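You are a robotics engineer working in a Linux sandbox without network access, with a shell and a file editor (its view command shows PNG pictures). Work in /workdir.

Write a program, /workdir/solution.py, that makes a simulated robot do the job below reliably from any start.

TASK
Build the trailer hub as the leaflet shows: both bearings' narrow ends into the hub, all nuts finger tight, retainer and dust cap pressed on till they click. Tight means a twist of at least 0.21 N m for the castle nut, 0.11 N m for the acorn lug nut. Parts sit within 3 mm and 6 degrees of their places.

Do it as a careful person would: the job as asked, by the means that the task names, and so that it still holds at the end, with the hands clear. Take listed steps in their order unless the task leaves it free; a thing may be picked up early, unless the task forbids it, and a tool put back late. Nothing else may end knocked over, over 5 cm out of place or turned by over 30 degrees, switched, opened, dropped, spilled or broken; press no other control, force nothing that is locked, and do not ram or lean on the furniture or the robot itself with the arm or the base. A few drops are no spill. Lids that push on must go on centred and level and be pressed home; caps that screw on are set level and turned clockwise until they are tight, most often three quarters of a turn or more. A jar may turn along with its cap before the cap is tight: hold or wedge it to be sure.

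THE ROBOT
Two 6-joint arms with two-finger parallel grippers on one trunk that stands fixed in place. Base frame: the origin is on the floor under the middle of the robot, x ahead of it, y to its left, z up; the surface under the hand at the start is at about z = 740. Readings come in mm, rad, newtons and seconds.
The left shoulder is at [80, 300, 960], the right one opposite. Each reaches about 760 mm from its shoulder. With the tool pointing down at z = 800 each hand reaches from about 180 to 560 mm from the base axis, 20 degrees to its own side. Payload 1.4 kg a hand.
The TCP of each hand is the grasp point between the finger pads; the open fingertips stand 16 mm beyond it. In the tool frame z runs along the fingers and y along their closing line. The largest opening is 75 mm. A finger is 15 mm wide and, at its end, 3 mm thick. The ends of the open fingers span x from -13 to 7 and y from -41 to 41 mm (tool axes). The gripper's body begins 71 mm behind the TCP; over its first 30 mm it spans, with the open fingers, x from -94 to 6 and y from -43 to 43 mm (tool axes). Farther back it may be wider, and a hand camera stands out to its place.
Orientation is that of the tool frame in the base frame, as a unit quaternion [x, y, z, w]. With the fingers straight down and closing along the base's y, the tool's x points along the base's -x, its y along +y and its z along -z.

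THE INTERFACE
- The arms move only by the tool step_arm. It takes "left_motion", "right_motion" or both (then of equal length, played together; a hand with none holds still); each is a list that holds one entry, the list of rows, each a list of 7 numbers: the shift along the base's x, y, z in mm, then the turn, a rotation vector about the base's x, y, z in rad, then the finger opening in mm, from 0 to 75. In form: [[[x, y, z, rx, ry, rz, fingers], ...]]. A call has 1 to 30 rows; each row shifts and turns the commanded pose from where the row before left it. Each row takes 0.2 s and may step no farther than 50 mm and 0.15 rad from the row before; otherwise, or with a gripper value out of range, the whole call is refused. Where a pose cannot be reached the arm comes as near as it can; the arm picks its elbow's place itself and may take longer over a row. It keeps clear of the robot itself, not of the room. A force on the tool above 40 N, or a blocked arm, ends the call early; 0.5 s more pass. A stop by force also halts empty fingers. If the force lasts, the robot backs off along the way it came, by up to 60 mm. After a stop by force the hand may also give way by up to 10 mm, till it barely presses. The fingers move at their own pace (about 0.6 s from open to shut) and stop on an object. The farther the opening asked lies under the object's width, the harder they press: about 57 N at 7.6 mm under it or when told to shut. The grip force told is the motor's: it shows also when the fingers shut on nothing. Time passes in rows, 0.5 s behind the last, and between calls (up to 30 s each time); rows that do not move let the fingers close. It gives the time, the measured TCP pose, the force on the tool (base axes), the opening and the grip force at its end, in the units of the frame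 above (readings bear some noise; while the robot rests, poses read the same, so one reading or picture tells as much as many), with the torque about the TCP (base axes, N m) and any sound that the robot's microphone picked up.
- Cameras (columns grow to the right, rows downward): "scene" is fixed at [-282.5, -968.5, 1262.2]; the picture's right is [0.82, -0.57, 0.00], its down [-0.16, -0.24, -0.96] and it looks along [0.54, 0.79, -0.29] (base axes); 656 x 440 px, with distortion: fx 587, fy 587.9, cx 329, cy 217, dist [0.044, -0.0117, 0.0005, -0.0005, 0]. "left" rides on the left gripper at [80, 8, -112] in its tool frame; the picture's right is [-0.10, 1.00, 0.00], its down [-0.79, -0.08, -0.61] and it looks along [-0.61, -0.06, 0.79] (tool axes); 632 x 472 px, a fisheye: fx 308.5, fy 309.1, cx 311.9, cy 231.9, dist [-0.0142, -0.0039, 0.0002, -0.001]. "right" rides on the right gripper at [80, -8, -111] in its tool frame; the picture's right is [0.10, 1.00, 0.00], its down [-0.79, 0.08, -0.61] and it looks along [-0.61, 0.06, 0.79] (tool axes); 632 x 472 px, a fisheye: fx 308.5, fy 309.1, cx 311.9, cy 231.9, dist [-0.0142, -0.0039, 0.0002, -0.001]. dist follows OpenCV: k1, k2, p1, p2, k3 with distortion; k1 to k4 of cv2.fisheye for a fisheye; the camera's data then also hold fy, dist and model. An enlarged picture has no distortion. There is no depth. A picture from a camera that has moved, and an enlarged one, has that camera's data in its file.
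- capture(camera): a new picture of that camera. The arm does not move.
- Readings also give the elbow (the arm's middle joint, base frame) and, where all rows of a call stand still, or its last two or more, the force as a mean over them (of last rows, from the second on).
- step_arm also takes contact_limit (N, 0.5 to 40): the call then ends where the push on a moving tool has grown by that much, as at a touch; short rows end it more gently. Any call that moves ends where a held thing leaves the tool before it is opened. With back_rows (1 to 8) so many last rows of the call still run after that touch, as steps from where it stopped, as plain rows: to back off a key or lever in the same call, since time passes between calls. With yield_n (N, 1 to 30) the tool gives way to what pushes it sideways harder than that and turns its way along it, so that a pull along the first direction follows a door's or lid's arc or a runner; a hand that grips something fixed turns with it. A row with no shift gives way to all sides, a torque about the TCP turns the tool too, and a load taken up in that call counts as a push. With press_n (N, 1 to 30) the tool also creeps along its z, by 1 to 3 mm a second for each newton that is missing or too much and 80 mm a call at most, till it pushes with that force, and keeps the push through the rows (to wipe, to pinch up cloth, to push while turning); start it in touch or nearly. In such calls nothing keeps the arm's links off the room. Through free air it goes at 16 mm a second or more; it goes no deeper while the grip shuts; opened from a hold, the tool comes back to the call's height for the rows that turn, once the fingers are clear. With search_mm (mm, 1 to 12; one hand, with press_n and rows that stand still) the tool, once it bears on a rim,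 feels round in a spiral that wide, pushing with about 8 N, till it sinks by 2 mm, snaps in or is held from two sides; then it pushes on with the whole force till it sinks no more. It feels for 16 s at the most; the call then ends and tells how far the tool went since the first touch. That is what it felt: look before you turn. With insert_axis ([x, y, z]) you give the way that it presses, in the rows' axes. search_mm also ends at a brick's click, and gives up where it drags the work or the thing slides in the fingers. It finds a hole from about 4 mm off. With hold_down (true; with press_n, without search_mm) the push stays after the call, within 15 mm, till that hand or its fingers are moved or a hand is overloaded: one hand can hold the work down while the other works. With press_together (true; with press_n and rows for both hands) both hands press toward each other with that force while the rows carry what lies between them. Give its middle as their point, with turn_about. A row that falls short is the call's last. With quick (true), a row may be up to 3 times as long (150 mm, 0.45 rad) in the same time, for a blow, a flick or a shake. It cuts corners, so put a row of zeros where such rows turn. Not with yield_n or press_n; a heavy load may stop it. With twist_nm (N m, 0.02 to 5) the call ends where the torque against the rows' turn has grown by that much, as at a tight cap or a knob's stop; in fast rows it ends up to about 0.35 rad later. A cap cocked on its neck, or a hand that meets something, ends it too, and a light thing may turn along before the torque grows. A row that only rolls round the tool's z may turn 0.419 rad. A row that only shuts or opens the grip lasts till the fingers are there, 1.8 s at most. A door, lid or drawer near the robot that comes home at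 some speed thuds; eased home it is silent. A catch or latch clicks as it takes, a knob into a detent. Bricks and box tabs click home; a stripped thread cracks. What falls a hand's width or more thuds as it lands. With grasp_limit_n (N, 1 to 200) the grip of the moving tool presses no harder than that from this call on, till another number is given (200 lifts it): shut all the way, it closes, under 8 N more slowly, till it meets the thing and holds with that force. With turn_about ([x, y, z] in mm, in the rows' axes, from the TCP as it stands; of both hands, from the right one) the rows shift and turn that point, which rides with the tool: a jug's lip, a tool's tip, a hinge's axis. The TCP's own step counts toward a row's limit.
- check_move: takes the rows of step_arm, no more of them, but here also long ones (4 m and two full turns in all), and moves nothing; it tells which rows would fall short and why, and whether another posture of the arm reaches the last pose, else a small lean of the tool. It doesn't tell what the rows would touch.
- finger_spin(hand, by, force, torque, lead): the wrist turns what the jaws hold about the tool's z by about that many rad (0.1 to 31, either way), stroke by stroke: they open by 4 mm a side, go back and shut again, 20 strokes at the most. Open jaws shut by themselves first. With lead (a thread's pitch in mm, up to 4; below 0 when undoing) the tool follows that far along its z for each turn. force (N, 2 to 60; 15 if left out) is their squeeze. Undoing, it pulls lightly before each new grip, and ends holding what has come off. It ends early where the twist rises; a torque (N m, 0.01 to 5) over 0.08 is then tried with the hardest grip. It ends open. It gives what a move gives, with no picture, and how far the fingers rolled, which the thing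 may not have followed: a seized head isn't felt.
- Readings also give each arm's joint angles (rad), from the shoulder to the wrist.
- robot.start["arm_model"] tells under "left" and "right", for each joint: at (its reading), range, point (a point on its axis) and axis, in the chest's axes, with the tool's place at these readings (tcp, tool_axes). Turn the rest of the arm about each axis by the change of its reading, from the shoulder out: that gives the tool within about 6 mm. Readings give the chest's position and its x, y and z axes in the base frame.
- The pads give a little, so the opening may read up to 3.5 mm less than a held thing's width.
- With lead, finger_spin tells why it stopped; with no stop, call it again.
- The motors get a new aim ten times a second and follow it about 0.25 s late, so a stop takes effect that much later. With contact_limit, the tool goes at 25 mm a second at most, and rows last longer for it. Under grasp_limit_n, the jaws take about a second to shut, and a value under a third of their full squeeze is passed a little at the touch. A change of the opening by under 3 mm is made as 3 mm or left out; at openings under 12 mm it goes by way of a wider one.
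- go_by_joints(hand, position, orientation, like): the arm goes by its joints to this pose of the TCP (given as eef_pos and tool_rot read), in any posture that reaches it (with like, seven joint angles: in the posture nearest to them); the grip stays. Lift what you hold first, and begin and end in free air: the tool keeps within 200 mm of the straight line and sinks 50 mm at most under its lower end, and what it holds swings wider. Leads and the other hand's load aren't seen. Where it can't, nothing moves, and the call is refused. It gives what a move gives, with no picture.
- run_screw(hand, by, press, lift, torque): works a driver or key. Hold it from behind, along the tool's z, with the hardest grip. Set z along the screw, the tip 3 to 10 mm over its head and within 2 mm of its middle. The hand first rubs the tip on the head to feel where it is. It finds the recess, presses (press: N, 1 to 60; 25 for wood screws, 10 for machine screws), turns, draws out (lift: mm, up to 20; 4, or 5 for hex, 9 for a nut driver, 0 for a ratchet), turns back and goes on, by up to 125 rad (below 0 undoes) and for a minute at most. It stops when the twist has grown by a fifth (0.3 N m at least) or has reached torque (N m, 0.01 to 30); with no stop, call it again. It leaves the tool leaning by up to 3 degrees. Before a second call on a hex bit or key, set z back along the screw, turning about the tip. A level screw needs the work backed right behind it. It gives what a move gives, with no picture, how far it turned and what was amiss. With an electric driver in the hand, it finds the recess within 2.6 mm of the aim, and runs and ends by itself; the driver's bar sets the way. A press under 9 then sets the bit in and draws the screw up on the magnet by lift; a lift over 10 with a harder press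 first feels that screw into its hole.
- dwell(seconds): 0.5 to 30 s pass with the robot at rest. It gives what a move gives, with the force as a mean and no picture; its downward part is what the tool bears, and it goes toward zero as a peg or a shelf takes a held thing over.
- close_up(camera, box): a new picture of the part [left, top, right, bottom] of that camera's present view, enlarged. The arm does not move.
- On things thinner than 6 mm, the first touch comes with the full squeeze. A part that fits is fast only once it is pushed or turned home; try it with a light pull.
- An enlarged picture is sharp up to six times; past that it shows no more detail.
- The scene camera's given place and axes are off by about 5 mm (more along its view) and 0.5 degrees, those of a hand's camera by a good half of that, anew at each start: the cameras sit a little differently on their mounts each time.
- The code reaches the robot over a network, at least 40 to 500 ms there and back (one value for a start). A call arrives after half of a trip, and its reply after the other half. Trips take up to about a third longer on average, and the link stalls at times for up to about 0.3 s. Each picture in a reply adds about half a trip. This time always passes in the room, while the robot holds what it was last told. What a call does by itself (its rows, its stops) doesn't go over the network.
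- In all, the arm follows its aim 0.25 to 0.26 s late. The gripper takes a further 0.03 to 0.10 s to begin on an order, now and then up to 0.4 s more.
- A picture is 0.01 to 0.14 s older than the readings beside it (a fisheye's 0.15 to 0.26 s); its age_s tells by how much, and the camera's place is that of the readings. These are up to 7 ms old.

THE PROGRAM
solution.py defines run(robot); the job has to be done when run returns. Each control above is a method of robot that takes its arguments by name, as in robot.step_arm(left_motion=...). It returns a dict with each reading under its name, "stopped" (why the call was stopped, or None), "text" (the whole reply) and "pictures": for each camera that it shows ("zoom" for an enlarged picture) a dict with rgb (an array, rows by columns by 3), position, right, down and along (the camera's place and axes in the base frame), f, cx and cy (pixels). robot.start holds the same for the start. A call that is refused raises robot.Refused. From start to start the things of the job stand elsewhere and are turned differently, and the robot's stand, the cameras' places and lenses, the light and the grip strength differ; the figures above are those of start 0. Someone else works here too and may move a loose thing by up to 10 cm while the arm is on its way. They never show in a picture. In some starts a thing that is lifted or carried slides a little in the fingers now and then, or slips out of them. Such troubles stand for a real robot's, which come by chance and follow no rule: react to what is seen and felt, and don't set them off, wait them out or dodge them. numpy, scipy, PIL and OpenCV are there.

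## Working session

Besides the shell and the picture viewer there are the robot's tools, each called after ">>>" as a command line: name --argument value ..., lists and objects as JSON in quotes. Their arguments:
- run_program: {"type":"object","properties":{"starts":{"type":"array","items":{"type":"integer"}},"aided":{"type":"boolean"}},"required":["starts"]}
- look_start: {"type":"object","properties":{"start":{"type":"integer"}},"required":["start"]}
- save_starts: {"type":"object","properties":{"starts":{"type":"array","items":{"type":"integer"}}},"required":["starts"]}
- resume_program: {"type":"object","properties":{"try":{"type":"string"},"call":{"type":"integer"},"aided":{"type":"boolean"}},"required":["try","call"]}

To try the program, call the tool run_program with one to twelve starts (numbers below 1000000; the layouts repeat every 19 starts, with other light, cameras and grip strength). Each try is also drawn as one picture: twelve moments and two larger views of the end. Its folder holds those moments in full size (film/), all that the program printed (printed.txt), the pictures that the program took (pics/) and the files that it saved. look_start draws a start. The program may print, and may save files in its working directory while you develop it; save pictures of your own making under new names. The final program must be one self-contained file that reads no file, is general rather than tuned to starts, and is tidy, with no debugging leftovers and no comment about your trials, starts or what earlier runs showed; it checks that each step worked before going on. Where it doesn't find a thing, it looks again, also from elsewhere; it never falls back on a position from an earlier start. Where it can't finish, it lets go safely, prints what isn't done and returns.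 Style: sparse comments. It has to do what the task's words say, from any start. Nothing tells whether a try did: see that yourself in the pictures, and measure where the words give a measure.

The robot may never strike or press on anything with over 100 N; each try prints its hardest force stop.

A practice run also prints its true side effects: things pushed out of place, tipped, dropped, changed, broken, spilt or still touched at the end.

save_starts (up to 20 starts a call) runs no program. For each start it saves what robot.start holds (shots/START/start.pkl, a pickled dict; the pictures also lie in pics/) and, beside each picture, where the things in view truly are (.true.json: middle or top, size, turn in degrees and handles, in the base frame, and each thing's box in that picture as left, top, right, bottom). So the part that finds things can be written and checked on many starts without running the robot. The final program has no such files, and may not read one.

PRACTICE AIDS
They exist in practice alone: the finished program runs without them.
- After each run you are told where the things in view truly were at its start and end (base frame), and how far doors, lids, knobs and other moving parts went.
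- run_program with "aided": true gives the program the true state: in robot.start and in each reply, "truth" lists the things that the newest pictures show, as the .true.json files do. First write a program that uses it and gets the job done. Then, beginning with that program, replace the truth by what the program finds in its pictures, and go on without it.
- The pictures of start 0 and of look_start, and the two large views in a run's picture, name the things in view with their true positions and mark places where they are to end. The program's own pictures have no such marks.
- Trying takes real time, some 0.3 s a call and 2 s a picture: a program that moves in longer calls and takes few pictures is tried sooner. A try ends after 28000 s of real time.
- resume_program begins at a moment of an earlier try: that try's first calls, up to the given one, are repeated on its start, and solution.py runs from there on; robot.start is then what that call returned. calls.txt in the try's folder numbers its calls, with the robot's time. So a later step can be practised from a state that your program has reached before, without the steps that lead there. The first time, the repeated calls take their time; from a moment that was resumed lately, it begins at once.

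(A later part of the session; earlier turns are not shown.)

```bash
cd /workdir && cat src/6b_survey.py
```

```text
# ---------------------------------------------------------------- looking round

GRID = np.dstack(np.meshgrid(np.arange(170, 800, 2.0), np.arange(-420, 700, 2.0), [TABLE + 8], indexing="ij"))
LOOKOUTS = [(330, -260), (570, -240), (450, -120), (330, -20), (570, 60), (330, 230), (570, 400), (330, 500)]
PARTS = [seal, inner, outer, hub, washer, castle, retainer, cap] + 5 * [lug]


def plan_view(hand, picture):
    """The table as seen from straight above, and where the picture shows it past the fingers."""
    rgb, known = picture.sample(GRID, 2)
    ray = (GRID - picture.pose.p) @ picture.pose.R @ hand.mount.R.T
    return rgb, known & (ray[..., 0] > -0.53 * ray[..., 2])


def disc(size):
    return cv2.getStructuringElement(cv2.MORPH_ELLIPSE, (size, size))


def grown(mask, size):
    return cv2.dilate(mask.astype(np.uint8), disc(size)) > 0


def shrunk(mask, size):
    return ~grown(~mask, size)


def opened(mask, size):
    return grown(shrunk(mask, size), size)


def blobs(mask, least):
    count, labels, stats, _ = cv2.connectedComponentsWithStats(mask.astype(np.uint8))
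    return [labels == k for k in sorted(range(1, count), key=lambda k: -stats[k, 4]) if stats[k, 4] >= least]


def hull_of(cells):
    corners = cv2.convexHull(np.clip(cells, -5000, 5000).round().astype(np.int32)[:, ::-1])
    return cv2.fillConvexPoly(np.zeros(GRID.shape[:2], np.uint8), corners, 1) > 0


def cell_of(points):
    return (points - GRID[0, 0])[..., :2] / 2


def on_ray(eye, points, height):
    return eye + (points - eye) * ((height - eye[2]) / np.minimum(points[..., 2:] - eye[2], -1))


def shadow(solids, eye):
    """The cells of the plan view that solids cover as seen from eye."""
    mask = np.zeros(GRID.shape[:2], bool)
    for x, y, c, s, a, b, r, *heights in solids:
        rim = [(u + a * np.sign(u), v + b * np.sign(v)) for u, v in polygon(r + 0.01, 12, 0.1)]
        points = np.array([(x + c * u - s * v, y + s * u + c * v, z) for u, v in rim for z in heights])
        mask |= hull_of(cell_of(on_ray(eye, points, TABLE + 8)))
    return mask


def hues(rgb):
    """How much redder than blue, and how much greener than either."""
    r, g, b = np.moveaxis(np.log(rgb + 8.0), -1, 0)
    return r - b, g - np.maximum(r, b)


def green_plate(rgb, known):
    """About where the stand's plate lies, going by its near edge."""
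    green = opened(known & (hues(rgb)[1] > 0.08) & (GRID[..., 1] > -200) & (GRID[..., 0] < 680), 5)
    for blob in blobs(grown(green, 21), 900):
        x, y, _ = GRID[blob & green].T
        return np.array([x.min() + 60, (y.min() + y.max()) / 2, TABLE])


def axes_at(tilts, count):
    return [about(2, 2 * np.pi * k / count) @ about(1, tilt * DEGREE) @ Z
            for tilt in tilts for k in range(count if tilt % 180 else 1)]


def ways_to_lie(kind, oddness):
    """The axes and spins of a part that lies plainly (0), leans on an edge (1) or has tumbled (2)."""
    if kind is lug:
        return [(axis, np.pi / 6 * (abs(axis[2]) < 0.9)) for axis in axes_at(([92], [0, 68, 114], [180, 45])[oddness], 24)]
    tumbled = [] if kind is outer else [90] if kind in (seal, inner, washer) else [90, 180]
    axes = axes_at(([0], [14, 29], tumbled)[oddness], (1, 8, 16)[oddness])
    return [(axis, spin * DEGREE) for axis in axes for spin in ((0, 15, 30, 45) if kind is castle else (0,))]


def evidence(patch, shape, pose, others):
    """By how many mm a shape's edges that show in the patch outweigh those that do not."""
    points, tangents = outline_of(shape, pose, patch.pose.p, others)
    if len(points) < 12:
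        return -99.0
    uv, normal, _ = patch.project(pose @ points, tangents @ pose.R.T)
    g = patch.profiles(uv, normal, np.arange(-2, 2.1, 0.5))
    peak = g[:, 2:-2].max(1)
    apart = (uv[:, None] - uv) * patch.grain
    crowd = np.exp(-(apart ** 2).sum(2) / 18 - (apart * normal[:, None]).sum(2) ** 2 / 0.7).sum(1) / 7.5
    return float(((edginess(peak) * (peak >= 0.97 * g.max(1)) - 0.33) / crowd * patch.covers(uv)).sum())


class Survey(Bench):
    def viewpoint(self, hand, point, distance, slant, heading):
        """The tool pose that shows a point from a distance, slant away from the vertical."""
        R = tool_axes(heading, slant - 13 * DEGREE)
        return Pose(point - distance * tool_axes(heading, slant)[:, 2] - R @ hand.mount.p, R)

    def usable(self, hand, pose):
        q = inverse(hand.side, pose)
        return ease(q) > 0.03 and self.room(hand, q)[0] > 25

    def overlook(self, hand, point, distance=400, aside=0.0, slant=0):
        """Bring the camera over a point, about as asked, and take in the whole view."""
        self.make_way(hand)
        point = np.array([*point[:2], TABLE + 10])
        ahead = bearing_of(point - shoulder(hand.side))
        views = itertools.product(range(220, 700, 40), range(12, 64, 6), np.arange(-5, 6) * 0.3)
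        for far, tilt, turned in sorted(views, key=lambda v: abs(v[0] - distance) / 5 + abs(v[1] - slant) + 18 * abs(v[2] - aside)):
            pose = self.viewpoint(hand, point, far, tilt * DEGREE, ahead + turned)
            if self.usable(hand, pose):
                hand.opening = 75.0
                self.travel(hand, pose)
                return hand.look()
        raise Trouble("no view of the table")

    def hand_for(self, point):
        return self.left if point[1] > -10 else self.right

    @staticmethod
    def screens(hand):
        """What hides a part of the view: the fingers and what they hold."""
        return [(fingers(hand.width), hand.pose)] + ([(hand.held.kind.shape, hand.part)] if hand.held else [])

    @staticmethod
    def fix_camera(hand, pictures):
        """Find where the camera truly sits from the fingertips, which stay put while the table passes."""
        rgb = np.median([picture.rgb for picture in pictures], 0).astype(np.uint8)
        kind = Kind("fingers", fingers(75), 45, 10, grain=0.3)
        guesses = [Pose(unit(hand.mount.p) * depth) for depth in np.arange(-14, 14.1, 2)]
        pose, score = locate(Picture({**hand.lens, "rgb": rgb}, hand.mount), kind, guesses, 10, (5, 0.002), tries=5)
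        log('camera', hand.name, pose.p, score)  #dev
        hand.mount = pose.inv @ hand.mount

    def sight_landmark(self, hand, read, picture, thing, reach):
        """Look for the stand or the board in a picture, and note how it lay to the tool."""
        tool, ray = picture.pose @ hand.mount.inv, unit(thing.centre - picture.pose.p)
        guesses = [thing.pose.shifted(0.75 * depth * ray).turned(about(2, a))
                   for depth in np.arange(-reach, reach + 1, 8) for a in ((0, -0.06, 0.06) if reach > 20 else (0,))]
        pose, score = locate(picture, thing.kind, guesses, reach, (8, 0.04), [(fingers(75), tool)])
        log('  seen', thing.kind.name, hand.name, pose and pose.p - thing.pose.p, score)  #dev
        if score > 0.45:
            self.sightings.append((hand, read, thing, tool.inv @ pose))
            self.calibrate(hand)
        return score > 0.45

    def calibrate(self, hand):
        """Fit an arm's joint offsets to its sightings; the left arm's also fix the places of what it saw."""
        sightings = [sighting[1:] for sighting in self.sightings if sighting[0] is hand]
        loose = [thing for thing in (self.stand, self.board) if thing and hand is self.left]

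        def place(x):
            for thing, (px, py, yaw) in zip(loose, x[6:].reshape(-1, 3)):
                thing.pose = Pose([px, py, TABLE], about(2, yaw))

        def misfit(x):
            place(x)
            parts = [x[:6] / 0.03, (x - start)[6:] / 100]
            for read, thing, seen in sightings:
                pose, middle = forward(hand.side, read + x[:6]) @ seen, thing.kind.middle * Z
                blur = np.linalg.norm(seen.p - hand.mount.p) / 200
                parts += [(pose @ middle - thing.centre) / blur, rotvec(pose.R @ thing.pose.R.T) / blur / 0.004]
            return np.concatenate(parts)

        start = np.concatenate([hand.offsets, *([*t.pose.p[:2], bearing_of(t.pose.R[:, 0])] for t in loose)])
        fit = least_squares(misfit, start, loss="soft_l1", x_scale=[0.01] * 6 + [3, 3, 0.01] * len(loose))
        hand.offsets = fit.x[:6]
        place(fit.x)
        log('calibrate', hand.name, np.degrees(fit.x[:6]), fit.x[6:], 'rms', np.sqrt((fit.fun[len(start):].reshape(-1, 6) ** 2).mean(0)))  #dev

    def find_stand(self, hand):
        points = [self.stand.pose.p if self.stand else (480, 200), (440, 80), (470, 330), (560, 200), (370, 200)] * 3
        for _ in range(15):
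            point = points.pop(0)
            plate = green_plate(*plan_view(hand, self.overlook(hand, point)))
            if plate is not None and np.linalg.norm(plate[:2] - point[:2]) > 70:
                points.insert(0, plate)
            elif plate is not None:
                if hand is self.left:
                    self.stand = Thing(stand, Pose(plate))
                if self.sight_landmark(hand, hand.read, hand.look((plate + 70 * Z, 165)), self.stand, 64):
                    return
        raise Trouble("cannot find the stand")

    def study_stand(self, hand, count):
        """Look at the stand from postures as unlike as can be."""
        chance, seen = self.random, [hand.q]
        for _ in range(count):
            poses = (self.viewpoint(hand, self.stand.centre, chance.uniform(230, 330 if hand is self.left else 600),
                                    chance.uniform(18, 60) * DEGREE, chance.uniform(-1.8, 1.8)) for _ in range(300))
            poses = list(itertools.islice((pose for pose in poses if self.usable(hand, pose)), 20))
            if poses:
                self.travel(hand, max(poses, key=lambda pose: min(
                    np.linalg.norm((inverse(hand.side, pose) - q) * [1, 2, 2, 1, 1, 0.4]) for q in seen)))
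                picture = hand.look((self.stand.centre, 135))
                if self.sight_landmark(hand, hand.read, picture, self.stand, 32 if len(seen) < 3 else 16):
                    seen.append(hand.q)

    def get_bearings(self):
        """Find the stand, the board and the table's edges, and how the arms and their cameras truly sit."""
        for hand in self.hands:
            hand.anchor()
            hand.line(hand.pose.shifted([0, 0, 950 - hand.pose.p[2]]))
        views = []
        for point in LOOKOUTS:
            hand = self.hand_for(point)
            picture = self.overlook(hand, point)
            views.append((hand, hand.read, picture))
        for hand, count in ((self.left, 6), (self.right, 2)):
            self.fix_camera(hand, [picture for who, _, picture in views if who is hand])
            self.find_stand(hand)
            self.study_stand(hand, count)
        self.find_board(views)
        self.chart(*self.mosaic(views))

    def mosaic(self, views):
        """How much warmer in colour than the mat each cell is, by the steepest view of it, and which were seen."""
        warmth, steepest = np.zeros(GRID.shape[:2]), np.full(GRID.shape[:2], 0.45)
        for hand, read, picture in views:
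            picture.pose = forward(hand.side, read + hand.offsets) @ hand.mount
            rgb, known = plan_view(hand, picture)
            steep = known * -unit(GRID - picture.pose.p)[..., 2]
            warm = hues(rgb)[0]
            warmth = np.where(steep > steepest, warm - np.percentile(warm[known], 15), warmth)
            steepest = np.maximum(steepest, steep)
        return warmth, steepest > 0.45

    def find_board(self, views):
        wood = opened(self.mosaic(views)[0] > 0.62, 25)
        for blob in blobs(wood, 5000)[:1]:
            (x, y), _, yaw = cv2.minAreaRect(GRID[blob][:, :2].astype(np.float32))
            self.board = Thing(board, Pose([x, y, TABLE], about(2, ((yaw + 45) % 90 - 135) * DEGREE)))
            for hand in self.hands:
                for point in (self.board.centre, self.board.centre + 30 * X):
                    picture = self.overlook(hand, point, 440, self.random.uniform(-0.5, 0.5))
                    views.append((hand, hand.read, picture))
                    self.sight_landmark(hand, hand.read, picture, self.board, 32)

    def chart(self, warmth, known):
        """Mark out the mat and the leaflet, and see where the hub lies."""
        mat = opened(known & (warmth < 0.2), 9)
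        self.mat = hull_of(np.argwhere(np.any(blobs(mat, 3000), 0)))
        overhead = np.array([400, 0, 1e5])
        grey = known & ~mat & ~shadow([s for t in (self.stand, self.board) if t for s in t.solids()], overhead)
        depth = cv2.distanceTransform((grey & self.mat).astype(np.uint8), cv2.DIST_L2, 5) * (GRID[..., 0] < 660)
        peaks = np.argwhere((depth == cv2.dilate(depth, disc(61))) & (depth > 15))
        for i, j in sorted(peaks, key=lambda peak: peak[0] / 10 - depth[tuple(peak)])[:4]:
            if self.find_hub(GRID[i, j]):
                grey &= np.linalg.norm((GRID - self.things[-1].centre)[..., :2], axis=-1) > 100
                break
        self.unknown = []
        for blob in blobs(opened(grey & grown(self.mat, 41) & (GRID[..., 0] > 560) & (abs(GRID[..., 1] - 170) < 480), 31), 2000)[:1]:
            front = np.array([GRID[column.argmax(), j] for j, column in enumerate(blob.T) if column.any()])
            lines = [(about(2, a), front @ about(2, a)) for a in np.arange(-25, 26) * DEGREE]
            R, local = max(lines, key=lambda line: (line[1][:, 0] < np.percentile(line[1][:, 0], 10) + 6).sum())
            foot = local[local[:, 0] < np.percentile(local[:, 0], 10) + 14]
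            x, y, half = np.median(foot[:, 0]) - 5, (foot[0, 1] + foot[-1, 1]) / 2, 445 - min(np.ptp(foot[:, 1]), 420) / 2
            self.unknown = [solid(R @ [x + 100 + 14 * k, y, TABLE], 0, 40 * k + 40, (100 - 14 * k, half), bearing_of(R[:, 0]))
                            for k in range(7)]
            log('leaflet', R @ [x + 100, y, 0], bearing_of(R[:, 0]) / DEGREE, half)  #dev

    def find_hub(self, point):
        hand = self.hand_for(point)
        picture = self.overlook(hand, point)
        guesses = hub.spins(Pose([*point[:2], self.ground(point)]))
        pose, score = locate(picture, hub, guesses, 70, (8, 0.06), self.screens(hand))
        if score > 0.3:
            picture = hand.look((pose @ (45 * Z), 110))
            pose, score = locate(picture, hub, hub.spins(pose), 10, (6, 0.06), self.screens(hand))
        log('hub?', point, pose and pose.p, score)  #dev
        if score > 0.5:
            self.things.append(self.grounded(Thing(hub, pose), picture.pose.p))
        return score > 0.5

    def grounded(self, thing, eye):
        """Slide a thing along its line of sight till it rests on what is under it."""
        centre, axis = thing.centre, thing.pose.axis
        for level in (Z, -Z):
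            if angle(axis, level) < 5 * DEGREE:
                thing.pose, axis = thing.pose.turned(swing(axis, level), centre), level
        downhill = unit(axis * [1, 1, 0]) * np.sign(axis[2])
        if thing.kind is lug:
            downhill *= -14 * (abs(axis[2]) > 0.15)
        else:
            downhill *= 0.8 * thing.kind.radius * (abs(axis[2]) > 0.6)
        height = self.ground(centre + downhill) + thing.kind.rise(axis)
        if abs(height - centre[2]) < 16:
            thing.pose = thing.pose.shifted(on_ray(eye, centre, height) - centre)
        return thing

    def oddities(self, hand, picture, passed):
        """The cells in good view whose colour is not that of the mat, the board, the plate or a known thing."""
        rgb, known = plan_view(hand, picture)
        eye, (warmth, green) = picture.pose.p, hues(rgb)
        plate, wood = (shadow(t.solids()[:1] if t else [], eye) for t in (self.stand, self.board))
        hidden = shadow(self.stand.solids()[1:] + self.unknown + [s for t in self.things + self.mounted for s in t.solids()], eye)
        known &= shrunk(self.mat, 13) & ~grown(hidden, 7) & (unit(GRID - eye)[..., 2] < -0.62) & ~passed
        bare = known & ~plate & ~wood
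        if bare.sum() < 200:
            return known & False
        warmth -= np.median(warmth[bare])
        plain = (((warmth < 0.16) & ~shrunk(plate | wood, 9)) | ((green > 0.03) & grown(plate, 9))
                 | ((warmth > 0.56) & (warmth < 1.2) & grown(wood, 9)))
        rim = grown(plate | wood, 9) & ~shrunk(plate | wood, 9)
        return known & (opened(~plain, 5) | (opened(~plain, 3) & ~rim) | ((green > 0.08) & ~grown(plate, 9)))

    def identify(self, hand, picture, spot, kinds):
        """The part, of some kinds, that a picture shows near a spot of the plan view."""
        eye, best = picture.pose.p, (0.0, None)
        others = self.screens(hand) + [(t.kind.shape, t.pose) for t in [self.stand, *self.mounted, *self.things]
                                       if t.kind.height > 40 and np.linalg.norm(t.centre - spot) < 260]
        coarse, fine = (Patch(picture, spot, 52, grain) for grain in (0.7, 0.3))
        for oddness, enough in enumerate((70, 45, 35)):
            hits = []
            for kind in kinds:
                guesses = [kind.posed(on_ray(eye, spot, self.ground(spot) + kind.rise(axis) - 4 * (oddness == 1)), axis, spin)
                           for axis, spin in ways_to_lie(kind, oddness)]
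                found = [hit for guess in guesses for hit in search(coarse, kind.shape, guess, 20, others[:1])]
                hits += [(kind, pose) for _, pose in sorted(found, key=lambda hit: -hit[0])[:3]]
            for kind, prior in hits:
                pose = refine(coarse, kind.shape, prior, prior, (3, 0.1), others, (4, 3, 2, 2))
                pose = refine(fine, kind.shape, pose, prior, (3, 0.1), others, (4, 3, 2))
                best = max(best, (evidence(fine, kind.shape, pose, others), Thing(kind, pose)), key=lambda fit: fit[0])
                self.debug.append((round(evidence(fine, kind.shape, pose, others)), kind.name, oddness))  #dev
            if best[0] > enough:
                break
        if best[1]: trace(best[1].kind.name, fine, [(best[1].kind.shape, best[1].pose, others)], best[0])  #dev
        return self.grounded(best[1], eye) if best[0] > 30 else None

    def lacking(self):
        """The kinds of part that are neither in place nor known to lie somewhere; a bearing may lie either way up."""
        count = collections.Counter(inner if kind is outer else kind for kind in PARTS)
        count.subtract(inner if t.kind is outer else t.kind for t in self.things + self.mounted)
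        return [kind for kind in dict.fromkeys(PARTS) if count[inner if kind is outer else kind] > 0]

    def take_fix(self, hand, picture):
        """Make the hand's reckoning agree with the nearest landmark in a whole view."""
        for thing in sorted(filter(None, (self.board, self.hub or self.stand)), key=lambda t: angle(t.centre - picture.pose.p, hand.pose.axis)):
            if angle(thing.centre - picture.pose.p, hand.pose.axis) < 0.75:
                pose, score = locate(picture, thing.kind, [thing.pose], 24, (5, 0.015), self.screens(hand), tries=2)
                if score > 0.5:
                    hand.register(pose @ (thing.kind.middle * Z), thing.centre)
                    log('  fix', thing.kind.name, pose @ (thing.kind.middle * Z) - thing.centre, score)  #dev
                    picture.pose = hand.eye
                    return

    def scan(self, hand, picture):
        """Name whatever unknown things a whole view shows."""
        self.take_fix(hand, picture)
        passed = np.zeros(GRID.shape[:2], bool)
        for _ in range(14):
            odd, kinds = self.oddities(hand, picture, passed), [kind for kind in self.lacking() if kind is not hub]
            found = [blob for blob in blobs(shrunk(grown(odd, 9), 9), 40)]
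            if not found or not kinds:
                return
            cells = GRID[found[0]]
            far = cells[np.linalg.norm(cells - cells.mean(0), axis=1).argmax()]
            spot = cells[np.linalg.norm(cells - far, axis=1) < 68].mean(0)
            thing = self.identify(hand, hand.look((spot, 60)), spot, kinds)
            if thing and all(np.linalg.norm(thing.centre - other.centre) > 16 for other in self.things):
                log('found', thing.kind.name, thing.centre, 'tilt', angle(thing.pose.axis, Z) / DEGREE)  #dev
                self.things.append(thing)
            passed |= np.linalg.norm(GRID - spot, axis=-1) < (8 if thing else 26)

    def survey(self, first=()):
        """Look over the table, from ever other sides, till every part is accounted for."""
        chance = self.random
        views = [(point, 330, aside, 0) for point in first for aside in (0, -0.9, 0.9)] + [(point, 400, 0, 0) for point in LOOKOUTS]
        for _ in range(2):
            views += [(self.stand.centre + [30, 0, 0], 320, aside, 30) for aside in (-1.5, 1.5, 0)]
            views += [(point + chance.uniform(-60, 60, 2), 350, chance.uniform(-1.2, 1.2), 25) for point in np.array(LOOKOUTS)]
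        for point, distance, aside, slant in views:
            if not self.lacking():
                break
            hand = self.hand_for(point)
            if hub in self.lacking():
                self.find_hub(np.array([*point[:2], TABLE]))
            self.scan(hand, self.overlook(hand, point, distance, aside, slant))
```

```bash
cd /workdir && cat src/7_skills.py
```

```text
# ---------------------------------------------------------------- taking and setting down

LEANS = np.r_[-175:180:10, -90, 0, 90, 180] * DEGREE
GAPE = 14


class Missing(Trouble):
    """A thing is not where it was believed to be."""


def lean_of(hold):
    """How far the tool leans from the axis of what it holds, in whole steps of five degrees."""
    return 5 * round(math.atan2(-hold.axis[0], -hold.axis[2]) / DEGREE / 5)


def comfort(postures):
    return 0.4 * abs(postures[0][5]) + 4 * max(0, 0.35 - ease(postures).min())


class Handling(Survey):
    def grasps(self, hand, thing, suits=lambda lean: True):
        """The free grasps of a thing as (cost, tool pose), with the jaws square to its sides."""
        kind, axis = thing.kind, thing.pose.axis
        lying = abs(axis[2]) < 0.6
        frame = thing.pose.R if kind.sides == 6 else kind.posed(thing.centre, axis).R
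        step = 20 if kind.sides != 6 else 30 if lying else 60
        point, tools = thing.pose @ (kind.pinch * Z), []
        for lean in (lean for lean in LEANS if suits(round(lean / DEGREE))):
            for R in (frame @ tool_axes(a * DEGREE, lean) for a in range(0, 360, step)):
                if R[2, 2] < -0.55 and abs(R[2, 1]) < (0.3 if lying else 0.65):
                    tool = Pose(point - R @ PINCH, R)
                    if min(ease(inverse(hand.side, tool.shifted(h * Z))) for h in (0, 45)) > 0.04:
                        tools.append(tool)
        if not tools:
            return []
        opening = self.gape(thing)
        flat = kind is washer and not lying and thing.pose.p[2] < self.ground(thing.centre) + 4
        floor = self.ground(thing.centre) + (0.3 if flat else 1.8)
        tips = gripper_balls(hand.side, opening)[:12]
        tools = [tool.shifted(np.clip(floor - ((tool @ tips[:, :3])[:, 2] - tips[:, 3]).min(), 0, 8) * Z) for tool in tools]
        postures = np.array([[inverse(hand.side, tool.shifted(h * Z)) for h in (0, 10, 25, 45)] for tool in tools])
        rooms = self.room(hand, postures.reshape(-1, 6), opening, [thing], laden=False).reshape(-1, 4)
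        return [(comfort(q) + 2 * abs(tool.R[2, 1]) + 0.25 * max(0, 9 - room[1:].min()), tool)
                for tool, q, room in zip(tools, postures, rooms) if room[0] > 0.2 and room[1:].min() > 1.5]

    @staticmethod
    def gape(thing):
        kind = thing.kind
        return min(75.0, GAPE + (2 * kind.radius if kind.sides == 6 and abs(thing.pose.axis[2]) < 0.6 else kind.width))

    def see(self, hand, thing, reach, picture=None, others=()):
        """The pose of a thing that lies within reach mm of its believed place."""
        kind = thing.kind
        picture = picture or hand.look((thing.centre, kind.span + reach + 10))
        ray = unit(thing.centre - picture.pose.p)
        poses = kind.spins(thing.pose)
        if abs(thing.pose.axis[2]) < 0.6:
            poses += [thing.pose.turned(about(2, a), thing.centre) for a in (-0.2, 0.2)]
        guesses = [pose.shifted(ray * depth) for pose in poses for depth in ((0, -8, 8) if reach > 8 else (0,))]
        pose, score = locate(picture, kind, guesses, reach, (4, 0.06), [*self.screens(hand), *others])
        log('  see', kind.name, pose and (pose.p - thing.pose.p, round(angle(pose.axis, Z) / DEGREE, 1)), score)  #dev
        if score < 0.4:
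            raise Missing(kind.name)
        return kind.nearest(pose, thing.pose)

    def feel(self, hand, picture, others=()):
        """Measure anew how the held thing sits in the fingers."""
        kind = hand.held.kind
        if kind is seal and hand.width < 45:
            squash = hand.width / 50
            kind = Kind(kind.name, [Squashed(SEAL[0], (1.3 - 0.3 * squash, squash, 1))], 27, kind.height)
            across = unit(np.cross(hand.hold.axis, np.cross(Y, hand.hold.axis)))
            hand.hold = Pose(hand.hold.p, np.c_[np.cross(across, hand.hold.axis), across, hand.hold.axis])
        others, guess = [self.screens(hand)[0], *others], hand.part
        pose, score = locate(picture, kind, kind.spins(guess) if kind is hub else [guess], 5, (3, 0.08), others)
        if score < 0.5:
            tipped = [guess.turned(turn(hand.pose.R[:, 1] * a), hand.pose @ PINCH) for a in np.arange(-0.6, 0.7, 0.15)]
            pose, score = max((pose, score), locate(picture, kind, tipped, 12, (3, 0.08), others), key=lambda fit: fit[1])
        if score < 0.3:
            raise Trouble("cannot make out the " + kind.name)
        hold = hand.pose.inv @ kind.nearest(pose, guess)
        log('  feel', kind.name, hold.p - hand.hold.p, rotvec(swing(hand.hold.axis, hold.axis)) / DEGREE, score, 'w', hand.width)  #dev
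        hand.hold = hold

    @staticmethod
    def grasped(hand, kind):
        if kind is seal:
            return hand.reply[hand.name + "_gripper_force"] > 0.8
        return 0.8 * kind.width - 2 < hand.width < 2 * kind.radius + 2

    def take(self, hand, thing, choices):
        """Pick a thing up by the best of the grasps that choices(thing) offers."""
        kind = thing.kind
        self.make_way(hand)
        tool = min(choices(thing), key=lambda choice: choice[0])[1]
        for _ in range(3):
            hand.opening = self.gape(thing)
            self.travel(hand, tool.shifted(45 * Z))
            self.take_bearings(hand, thing, self.see(hand, thing, 24))
            options = [(cost + 3 * angle(other.R[:, 0], tool.R[:, 0]), other) for cost, other in choices(thing)]
            if not options:
                raise Trouble("no free grasp")
            before, tool = tool, min(options, key=lambda choice: choice[0])[1]
            if np.linalg.norm(rotvec(tool.R @ before.R.T)) < 0.4:
                break
        else:
            raise Trouble("no steady grasp")
        hold = tool.inv @ thing.pose
        hand.line(tool.shifted(14 * Z))
        seen = self.see(hand, thing, 7)
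        if angle(seen.axis, thing.pose.axis) < 4 * DEGREE and abs(seen.axis[2]) > 0.6:
            seen = seen.turned(swing(seen.axis, thing.pose.axis), seen @ (kind.middle * Z))
        tool = seen @ hold.inv
        hand.line(tool.shifted(1.5 * Z), step=6)
        hand.settle(tool, weights=(0.6, 0.6, 1), rounds=3)
        if kind is washer and thing.pose.p[2] < self.ground(thing.centre) + 4:
            self.touch_down(hand, PINCH, 6)
        log('  gripping, miss', hand.pose.inv @ tool.p)  #dev
        hand.grip(34 if kind is seal else 0, 30 if kind is cap else 200)
        hand.held, hand.hold = thing, hand.pose.inv @ seen
        hand.line(hand.pose.shifted(40 * Z), step=12)
        log('  lifted', kind.name, 'w', hand.width, hand.reply[hand.name + '_gripper_force'])  #dev
        if not self.grasped(hand, kind):
            raise Trouble("missed the " + kind.name)
        self.feel(hand, hand.look((hand.part @ (kind.middle * Z), kind.span + 18)))

    def take_bearings(self, hand, thing, seen):
        """Make the hand's reckoning agree with the known place of a thing that it sees from near by."""
        kind, centre = thing.kind, seen @ (thing.kind.middle * Z)
        known = thing.centre.copy()
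        if np.linalg.norm(centre[:2] - known[:2]) > 16:
            known[:2] = centre[:2]
        hand.register(centre, known)
        for level in (Z, -Z):
            if angle(seen.axis, level) < 4 * DEGREE:
                seen = seen.turned(swing(seen.axis, level), centre)
        thing.pose = seen.shifted(known - centre)

    @staticmethod
    def touch_down(hand, point, most, step=4.0):
        """Go down gently till something bears."""
        for _ in range(int(most / step) + 1):
            height = (hand.pose @ point)[2]
            hand.dip(step, point, 1.0)
            if height - (hand.pose @ point)[2] < 0.4 * step:
                break
        hand.relax()

    @staticmethod
    def let_go(hand, rise=45):
        thing, hand.held = hand.held, None
        thing.pose = hand.pose @ hand.hold
        hand.grip(min(75, max(hand.width, thing.kind.width) + 9))
        hand.line(hand.pose.shifted(rise * Z), step=12)

    def free_spots(self, thing):
        """Places with nothing near, on the bare table or the bare board."""
        spots = np.array([(x, y, self.ground(np.array([x, y, 0]))) for x in range(270, 560, 22) for y in range(-160, 520, 22)])
        solids = [s for s in self.solids(self.left, [thing]) if s[7] < TABLE + 130]
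        reach, free = thing.kind.span + 20, []
        for spot in spots[np.linalg.norm(spots[:, :2] - self.stand.pose.p[:2], axis=1) > 125 + thing.kind.span]:
            ring = [(x, y, 0) for x, y in polygon(reach - 8, 8)] + spot
            higher = [s for s in solids if s[8] > spot[2] + 1]
            clear = min(gaps(np.array([[[*spot[:2], min(s[8], spot[2] + 60), 0]]]), [s])[0] for s in higher)
            if clear > reach and all(self.ground(p) == spot[2] for p in ring):
                free.append((spot, clear))
        return free

    def setting(self, hand, hold, rest):
        """The best (cost, tool pose) to set a held thing down as rest lies, turned about its axis at will."""
        kind, best = rest.kind, None
        lying, hold = abs(rest.pose.axis[2]) < 0.6, self.squared(hold)
        for spin in range(0, 360, 180 if lying else 30):
            tool = kind.posed(rest.centre, rest.pose.axis, spin * DEGREE) @ hold.inv
            postures = np.array([inverse(hand.side, tool.shifted(h * Z)) for h in (2, 40)])
            if tool.R[2, 2] < -0.55 and ease(postures).min() > 0.05 and (not best or comfort(postures) < best[0]):
                low, high = self.room(hand, postures, self.gape(rest), [rest], laden=False)
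                if low > -1 and high > 10:
                    best = comfort(postures), tool
        return best

    @staticmethod
    def squared(hold):
        """The same hold with the thing's y as near as can be to the closing line."""
        across = unit(Y - hold.axis * hold.axis[1])
        return Pose(hold.p, np.c_[np.cross(across, hold.axis), across, hold.axis])

    def restage(self, thing, worth):
        """Move a thing, with either hand, to a free place and a way of lying that worth(thing) rates best."""
        kind, up = thing.kind, thing.pose.axis[2]
        spots = sorted(self.free_spots(thing), key=lambda free: self.random.uniform(0, 60) - min(free[1], 70)
                       + 0.4 * abs(np.linalg.norm(free[0][:2] - shoulder(1)[:2]) - 390)
                       + 0.25 * np.linalg.norm(free[0] - thing.centre))
        rests = []
        for spot, _ in spots[:24]:
            toward = bearing_of(shoulder(1) - spot) + self.random.uniform(-0.7, 0.7)
            level = np.array([math.cos(toward), math.sin(toward), 0])
            for axis in [Z] if up > 0.6 else [Z, level] if up > -0.6 else [level, -Z]:
                rest = Thing(kind, kind.posed(spot + kind.rise(axis) * Z, axis, np.pi / 6))
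                self.things[self.things.index(thing)] = rest
                rests.append((worth(rest) + len(rests) / 30, rest))
                self.things[self.things.index(rest)] = thing
        rests.sort(key=lambda rest: rest[0])

        def best_setting(hand, hold):
            fits = ((value, self.setting(hand, hold, rest)) for value, rest in rests)
            found = list(itertools.islice(((value + fit[0], fit[1]) for value, fit in fits if fit), 3))
            return min(found, key=lambda fit: fit[0]) if found else None

        def choices(hand):
            settings, options = {}, []
            for cost, tool in self.grasps(hand, thing):
                hold = tool.inv @ thing.pose
                lean = lean_of(hold)
                if lean not in settings:
                    settings[lean] = best_setting(hand, hold)
                if settings[lean]:
                    options.append((cost + settings[lean][0] + angle(tool.axis, -Z), tool))
            return options

        plans = [(min(cost for cost, _ in options), hand) for hand in self.hands for options in [choices(hand)] if options]
        if not plans:
            raise Trouble("cannot move the " + kind.name)
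        hand = min(plans, key=lambda plan: plan[0])[1]
        log('restage', kind.name, thing.centre, [(c, h.name) for c, h in plans], 'rests', [round(r[0], 1) for r in rests[:6]])  #dev
        self.take(hand, thing, lambda _: choices(hand))
        plan = best_setting(hand, hand.hold)
        if not plan:
            raise Trouble("nowhere to put the " + kind.name)
        self.put(hand, plan[1])

    def put(self, hand, tool):
        thing = hand.held
        self.travel(hand, tool.shifted(35 * Z))
        hand.line(tool.shifted(8 * Z), step=10)
        self.touch_down(hand, hand.hold.p, 24)
        self.let_go(hand)
        seen = self.see(hand, thing, 12)
        centre = seen @ (thing.kind.middle * Z)
        thing.pose = seen.shifted((self.ground(centre) + thing.kind.rise(seen.axis) - centre[2]) * Z)
        log('  put', thing.kind.name, thing.centre, thing.pose.axis)  #dev
```

```bash
cd /workdir && cat src/8_fit.py
```

```text
# ---------------------------------------------------------------- putting the parts on

class Step:
    """How a part goes on, in heights of its lower face: where it meets a rim, is let go and ends."""

    def __init__(self, kind, mouth, low, seat, lean=12, over=164.0, twist=0.0):
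        self.kind, self.mouth, self.low, self.seat = kind, mouth, low, seat
        self.lean, self.over, self.twist, self.stud = lean, over, twist, None


STEPS = [Step(seal, 67.8, 58.5, 57.4, lean=-15), Step(inner, 130.9, 80, 67.8), Step(hub, None, 59, 57.5, over=167),
         Step(outer, 130.9, 124.5, 117.7), Step(washer, 149.3, 139, 132.2), Step(castle, 149.3, 144.5, 135, twist=0.36),
         Step(retainer, 151.3, 142, 138.3, over=168), Step(cap, 132.5, 129.7, 128.5, over=168),
         *(Step(lug, 128, 123, 109.8, over=150, twist=0.24) for _ in STUDS)]
GAP = 3.0
PITCH = 1.5
HEADINGS = np.arange(36) * 10 * DEGREE


def runs(free):
    """For each of a ring of places, how many free ones follow it downward and upward."""
    twice = np.r_[free, free].astype(int)
    count = lambda row: int(np.cumprod(row[1:len(free)]).sum())
    return [(count(twice[i + len(free)::-1]), count(twice[i:])) for i in range(len(free))]


class Assembly(Handling):
    def base(self, step, hub_pose=None):
        """The pose, at the table's level, of the axis that a step's part goes on."""
        if step.kind is not lug and hub_pose is None:
            return self.stand.pose
        offset = STUDS[step.stud] * [1, 1, 0] if step.kind is lug else np.zeros(3)
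        return (hub_pose or self.hub.pose) @ Pose(offset - 57.5 * Z)

    def sight(self, hand, step, picture):
        """The step's axis as a picture shows it."""
        others = self.screens(hand) + [(t.kind.shape, t.pose) for t in self.mounted if t is not self.hub]
        if not self.hub:
            pose = self.sight_stand(hand, picture, 8, others)
            log('  stand', pose and pose @ (130 * Z) - self.stand.pose @ (130 * Z))  #dev
            if pose is None:
                raise Trouble("cannot make out the stand")
            return pose
        others = [(STAND[4:5], self.stand.pose)] + others[:2 if hand.held else 1] + [
            (t.kind.shape, t.pose) for t in self.mounted if t.kind in (castle, retainer, cap, lug)]
        ray = unit(self.hub.centre - picture.pose.p)
        pose, score = locate(picture, hub, [self.hub.pose.shifted(ray * d) for d in (0, -5, 5)], 8, (6, 0.04), others)
        if score < 0.65:
            pose, score = locate(picture, hub, hub.spins(self.hub.pose), 12, (6, 0.04), others, tries=4)
        if score < 0.4:
            raise Trouble("cannot make out the hub")
        pose = hub.nearest(pose, self.hub.pose)
        spun = about(2, bearing_of(pose.R[:, 0]) - bearing_of(self.hub.pose.R[:, 0]))
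        log('  hub', pose @ (90 * Z) - self.hub.pose @ (90 * Z), 'tilt', angle(pose.axis, Z) / DEGREE, 'spun', rotvec(spun)[2] / DEGREE, score)  #dev
        for thing in self.mounted:
            if thing.kind in (hub, lug):
                thing.pose = thing.pose.turned(spun, self.stand.pose.p)
        return self.base(step, pose)

    def view_of_work(self, hand, step):
        spots = [(self.hub.pose @ (55 * Z), 85) if self.hub else (self.stand.pose @ ((step.mouth or 70) * 0.6 * Z), 100)]
        if hand.held:
            spots.append((hand.part @ (step.kind.middle * Z), step.kind.span + 10))
        return hand.look(*spots)

    def headings(self, hand, step, hold, heights, opening):
        """The postures, at some heights, that hold a part on its axis at each heading, and which of them are free."""
        base, hold = Pose(self.base(step).p), self.squared(hold)
        tools = [[base @ Pose(h * Z, about(2, heading)) @ hold.inv for h in heights] for heading in HEADINGS]
        postures = np.array([[inverse(hand.side, tool) for tool in column] for column in tools])
        free = ease(postures).min(1) > 0.04
        if free.any():
            rooms = self.room(hand, postures[free].reshape(-1, 6), opening, laden=False)
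            free[free] = rooms.reshape(-1, len(heights)).min(1) > 0.8
        return postures, free

    def approach(self, hand, step, hold):
        """The best (cost, tool pose) from which to bring a part down, held so."""
        postures, free = self.headings(hand, step, hold, (step.over, (step.over + step.low) / 2, step.low), step.kind.width + 6)
        screens = [t for t in self.mounted if t.kind is cap]
        options = []
        for q, ok, (down, up) in zip(postures, free, runs(free)):
            eye = forward(hand.side, q[-1]) @ hand.mount.p
            mouth = self.base(step) @ [[0, 0, step.low + 6]]
            if ok and not any(CAP[0].hides(t.pose.inv @ mouth, t.pose.inv @ eye)[0] for t in screens):
                options.append((comfort(q) + 0.3 * max(0, 3 - min(down, up)), forward(hand.side, q[0])))
        return min(options, key=lambda option: option[0]) if options else None

    def mountable(self, step):
        """A function that lists, for a thing, the left hand's grasps with which it can go on."""
        @functools.lru_cache(None)
        def cost_of(lean):
            if abs(lean) > 50 or (step.kind is hub and not 0 <= lean <= 25):
                return None
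            R = tool_axes(0, lean * DEGREE)
            found = self.approach(self.left, step, Pose(max(step.kind.pinch, 7) * Z - R @ PINCH, R).inv)
            return found and found[0] + abs(lean - step.lean) / 16

        return lambda thing: [(cost + cost_of(lean_of(tool.inv @ thing.pose)), tool)
                              for cost, tool in self.grasps(self.left, thing, lambda lean: cost_of(lean) is not None)]

    def align(self, hand, step, height, aside=0.0, tolerance=0.9):
        """Bring the held part level and on its axis, as far over a height as the shoulder will then lower it."""
        for attempt in range(5):
            picture = self.view_of_work(hand, step)
            self.feel(hand, picture)
            part, target = hand.part, self.sight(hand, step, picture)
            place = target @ (height * Z) - GAP * hand.drift(hand.hold.p)[:3] + aside * unit(hand.pose.R[:, 0] * [1, 1, 0])
            miss, tilt = part.p - place, angle(part.axis, target.axis)
            log('  align', miss, tilt / DEGREE); import devtools; devtools.compare(hand, step, target)  #dev
            if np.linalg.norm(miss[:2]) < tolerance + 0.15 * attempt and abs(miss[2]) < 2 and tilt < 1.8 * DEGREE:
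                break
            goal = Pose(place, swing(part.axis, target.axis) @ part.R) @ hand.hold.inv
            if np.linalg.norm(miss) > 3 or tilt > 2 * DEGREE:
                hand.line(goal, step=10)
            hand.settle(goal, hand.hold.p, rounds=3)
        return target

    @staticmethod
    def height(hand, target):
        return (target.inv @ hand.part.p)[2]

    def wriggle(self, hand, wobble):
        """Turn the held part to and fro and round a small spiral, bearing on it lightly, so that it finds its way."""
        start, pivot = hand.pose, hand.part.p
        sweep_ = np.linspace(0, 1, 17)[1:]
        for extent in (0.4, 0.25, 0.12, 0.0):
            poses = [start.turned(about(2, -extent * math.sin(2 * np.pi * t)), pivot)
                     .shifted(wobble * math.sin(np.pi * t) * np.array([math.cos(12 * t), math.sin(12 * t), 0])) for t in sweep_]
            postures = np.array([inverse(hand.side, pose) for pose in poses])
            rooms = self.room(hand, np.vstack([hand.q, postures]), hand.width, laden=False)
            if ease(postures).min() > -0.02 and rooms.min() > min(rooms[0], 3) - wobble - 0.5:
                break
        hand.follow(postures, rest=1, force=-4 * Z)

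    def sink(self, hand, target, height, stride):
        """Lower the held part along its axis to a height; tells whether it got there."""
        catches = 0
        for _ in range(40):
            before = self.height(hand, target)
            depth = min(stride, before - height + 1.5)
            if before < height + 0.5 or catches > 2:
                break
            if stride < 5:
                hand.dip(depth, hand.hold.p)
            else:
                hand.line(Pose(target @ ((before - depth) * Z), hand.part.R) @ hand.hold.inv, step=6, rest=1)
            log('  sink', target.inv @ hand.part.p, hand.force)  #dev
            if before - self.height(hand, target) < 0.4 * depth:
                catches += 1
                self.wriggle(hand, 1.2 * catches)
                log('  wriggled', target.inv @ hand.part.p, hand.force)  #dev
        hand.relax()
        return self.height(hand, target) < height + 0.5

    def enter(self, hand, step):
        """Feed the held part in past its rim; where it will not go, try a little to either side."""
        depth = min(6.0, step.mouth - step.low)
        for aside in (0, -1.6, 1.6, -3, 3):
            target = self.align(hand, step, step.mouth, aside)
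            hand.dip(self.height(hand, target) - step.mouth + 1, hand.hold.p)
            self.sink(hand, target, step.mouth - depth, 3.5)
            picture = self.view_of_work(hand, step)
            self.feel(hand, picture)
            target = self.sight(hand, step, picture)
            height = self.height_seen(hand.part, step.kind, target, picture)
            log('  entered', target.inv @ hand.part.p, 'height', height, 'tilt', angle(hand.part.axis, target.axis) / DEGREE); import devtools; devtools.compare(hand, step, target)  #dev
            if height < step.mouth - 0.6 * depth and angle(hand.part.axis, target.axis) < 8 * DEGREE:
                return target
            hand.line(hand.pose.shifted((step.mouth + GAP + 1 - min(height, step.mouth)) * Z), step=4)
        raise Trouble("the " + step.kind.name + " will not go on")

    @staticmethod
    def height_seen(pose, kind, target, picture):
        """The height of a part on an axis, by its line of sight more than by its apparent size."""
        centre, ray = target.inv @ (pose @ (kind.middle * Z)), unit(pose.p - picture.pose.p) @ target.R
        slide = -(centre[:2] @ ray[:2]) / (ray[:2] @ ray[:2] + 0.3)
        return centre[2] + slide * ray[2] - kind.middle

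    def bring_on(self, step):
        hand = self.left
        plan = self.approach(hand, step, hand.hold)
        if not plan:
            raise Trouble("held badly")
        self.travel(hand, plan[1])
        if step.kind is hub:
            self.feel(hand, hand.look((hand.part @ (50 * Z), 90)))
            target = self.stand.pose
            goal = Pose(target @ (155 * Z), swing(hand.part.axis, Z) @ hand.part.R) @ hand.hold.inv
            hand.line(goal, step=8)
            hand.settle(goal, hand.hold.p, rounds=3)
        else:
            top = 151.5 if step.kind is cap else 149.3
            if step.kind is not lug and step.mouth < top - 5:
                target = self.align(hand, step, top, tolerance=2.2)
                if not self.sink(hand, target, step.mouth + GAP + 3, 16):
                    raise Trouble("caught on the spindle")
            target = self.enter(hand, step)
        if step.low < (step.mouth or 200) - 7 and not self.sink(hand, target, step.low, 14 if step.kind in (hub, inner) else 3.5):
            if self.height(hand, target) > step.low + 4 and step.kind in (hub, seal):
                raise Trouble("caught on the spindle")

    def wrench_grasps(self, step):
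        """A hold on a nut, and the first and last heading between which the hand can turn it."""
        best = None
        for lean in np.arange(-20, 46, 10) * DEGREE:
            R = tool_axes(0, lean)
            hold = Pose((step.kind.pinch + 1) * Z - R @ PINCH, R).inv
            postures, free = self.headings(self.left, step, hold, (step.seat, step.low), step.kind.width + 15)
            for i, (down, _) in enumerate(runs(free)):
                worth = min(down, 20) - abs(lean / DEGREE - 8) / 8 - comfort(postures[i]) - comfort(postures[i - down])
                if free[i] and down >= 4 and (not best or worth > best[0]):
                    best = worth, hold, HEADINGS[i], min(down, 24) * 10 * DEGREE
        if not best:
            raise Trouble("no room to turn the " + step.kind.name)
        log('  wrench', lean_of(best[1]), best[2] / DEGREE, best[3] / DEGREE)  #dev
        return best[1:]

    def stroke(self, hand, sweep_, squeeze, twist, pace=0.135):
        """Shut the fingers on a nut and turn it clockwise; tells how far, and whether the twist stopped it."""
        start, pivot = hand.pose, hand.part.p
        postures = [inverse(hand.side, start.turned(about(2, -a), pivot).shifted(-a * PITCH / 2 / np.pi * Z))
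                    for a in np.linspace(0, sweep_, int(sweep_ / pace) + 2)[1:]]
        hand.opening, stopped = 0.0, False
        try:
            hand.follow(postures, wait=5, rest=1, force=-1.5 * Z, grasp_limit_n=squeeze, twist_nm=twist)
        except Trouble as trouble:
            if "torque" not in str(trouble):
                raise
            stopped = True
        turned = -np.sum(wrapped(np.diff([0, -sweep_ / 2, rotvec(hand.pose.R @ start.R.T)[2]])))
        log('  stroke', turned / DEGREE, stopped, 'w', hand.width, 'drift', hand.part.p - pivot, hand.reply['left_ft_torque']); import devtools; devtools.tell(hand, 'nut', 'wheel hub', above=830)  #dev
        return turned, stopped

    def screw(self, step, nut):
        """Run a started nut down, stroke by stroke, and tighten it."""
        hand, kind = self.left, step.kind
        hold, first, span = self.wrench_grasps(step)
        hand.hold = self.squared(hand.hold)
        free = self.headings(hand, step, hand.hold, (step.low,), kind.width + 8)[1]
        room = runs(free)[round(bearing_of(hand.part.R[:, 0]) / DEGREE / 10) % 36][0]
        if room > 1:
            self.stroke(hand, min(room - 1, 12) * 10 * DEGREE, 200, 0.15)
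        self.let_go(hand, 25)
        nut.pose, near, stiff = Pose(self.base(step) @ (step.low * Z)), False, 0
        for _ in range(60):
            for attempt in range(3):
                heading = first - (first - bearing_of(nut.pose.R[:, 0]) + 0.05) % (np.pi / 3) + 0.05
                goal = Pose(nut.pose.p, about(2, heading)) @ hold.inv
                hand.opening = kind.width + 15
                if not near:
                    self.travel(hand, goal.shifted(22 * Z))
                elif attempt == 0:
                    back = (heading - bearing_of((hand.pose @ hold).R[:, 0])) % (2 * np.pi)
                    hand.follow([inverse(hand.side, goal.turned(about(2, -a), nut.pose.p))
                                 for a in np.linspace(back, 0, int(back / 0.25) + 2)[1:]], wait=3, quick=True, grasp_limit_n=200)
                else:
                    hand.line(goal, step=8)
                seen = self.see(hand, nut, 8, others=[(t.kind.shape, t.pose) for t in self.mounted if t.kind is cap])
                near, nut.pose = True, Pose(seen.p, about(2, bearing_of(seen.R[:, 0])))
                miss = (hand.pose @ hold).inv @ nut.pose
                spin = (bearing_of(miss.R[:, 0]) + np.pi / 6) % (np.pi / 3) - np.pi / 6
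                log('  regrip', miss.p, spin / DEGREE)  #dev
                if (abs(miss.p) < (3, 3.5, 3)).all() and abs(spin) < 0.2:
                    break
            hand.hold, sweep_ = hand.pose.inv @ nut.pose, min(np.pi, span - (first - heading))
            if sweep_ > np.pi / 3:
                sweep_ -= sweep_ % (np.pi / 3) - 0.02
            if stiff:
                turned, stopped = self.stroke(hand, min(sweep_, 0.7), 200, step.twist, 0.03)
            else:
                turned, stopped = self.stroke(hand, sweep_, 15, 0.15)
            nut.pose = Pose(nut.pose.p - turned * PITCH / 2 / np.pi * Z, about(2, -turned) @ nut.pose.R)
            if stiff and stopped and abs(hand.width - kind.width) < 2.5:
                hand.held = nut
                return self.let_go(hand, 30)
            stiff = stopped
        raise Trouble("the " + kind.name + " does not come tight")

    def press_home(self, step, thing):
        """Press on a part with the fingertips till it clicks."""
        hand, tip = self.left, np.array([2.0, 0, 16])
        top = step.seat + step.kind.height
        options = [self.approach(hand, Step(step.kind, None, top + 3, 0, over=top + 20), Pose(-R @ tip, R).inv)
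                   for R in (tool_axes(0, lean * DEGREE) for lean in (0, 10, 20, 30))]
        tool = min(((plan[0] + 0.5 * k, plan[1]) for k, plan in enumerate(options) if plan), key=lambda plan: plan[0])[1]
        hand.opening = 25.0 if step.kind is retainer else 13.0
        self.travel(hand, tool)
        target = self.sight(hand, step, self.view_of_work(hand, step))
        goal = Pose(target @ (top * Z) - 5 * hand.drift(tip)[:3] - tool.R @ tip, tool.R)
        hand.line(goal, step=8)
        hand.settle(goal, tip, rounds=3)
        self.touch_down(hand, tip, 10)
        hand.heard = []
        try:
            for force in (10, 18, 25, 31, 36):
                hand.push(force, tip)
                log('  push', force, target.inv @ (hand.pose @ tip), hand.force, hand.heard)  #dev
                if hand.heard:
                    break
        except Trouble:
            pass
        hand.relax()
        hand.line(hand.pose.shifted(25 * Z), step=10)
        return bool(hand.heard)
```

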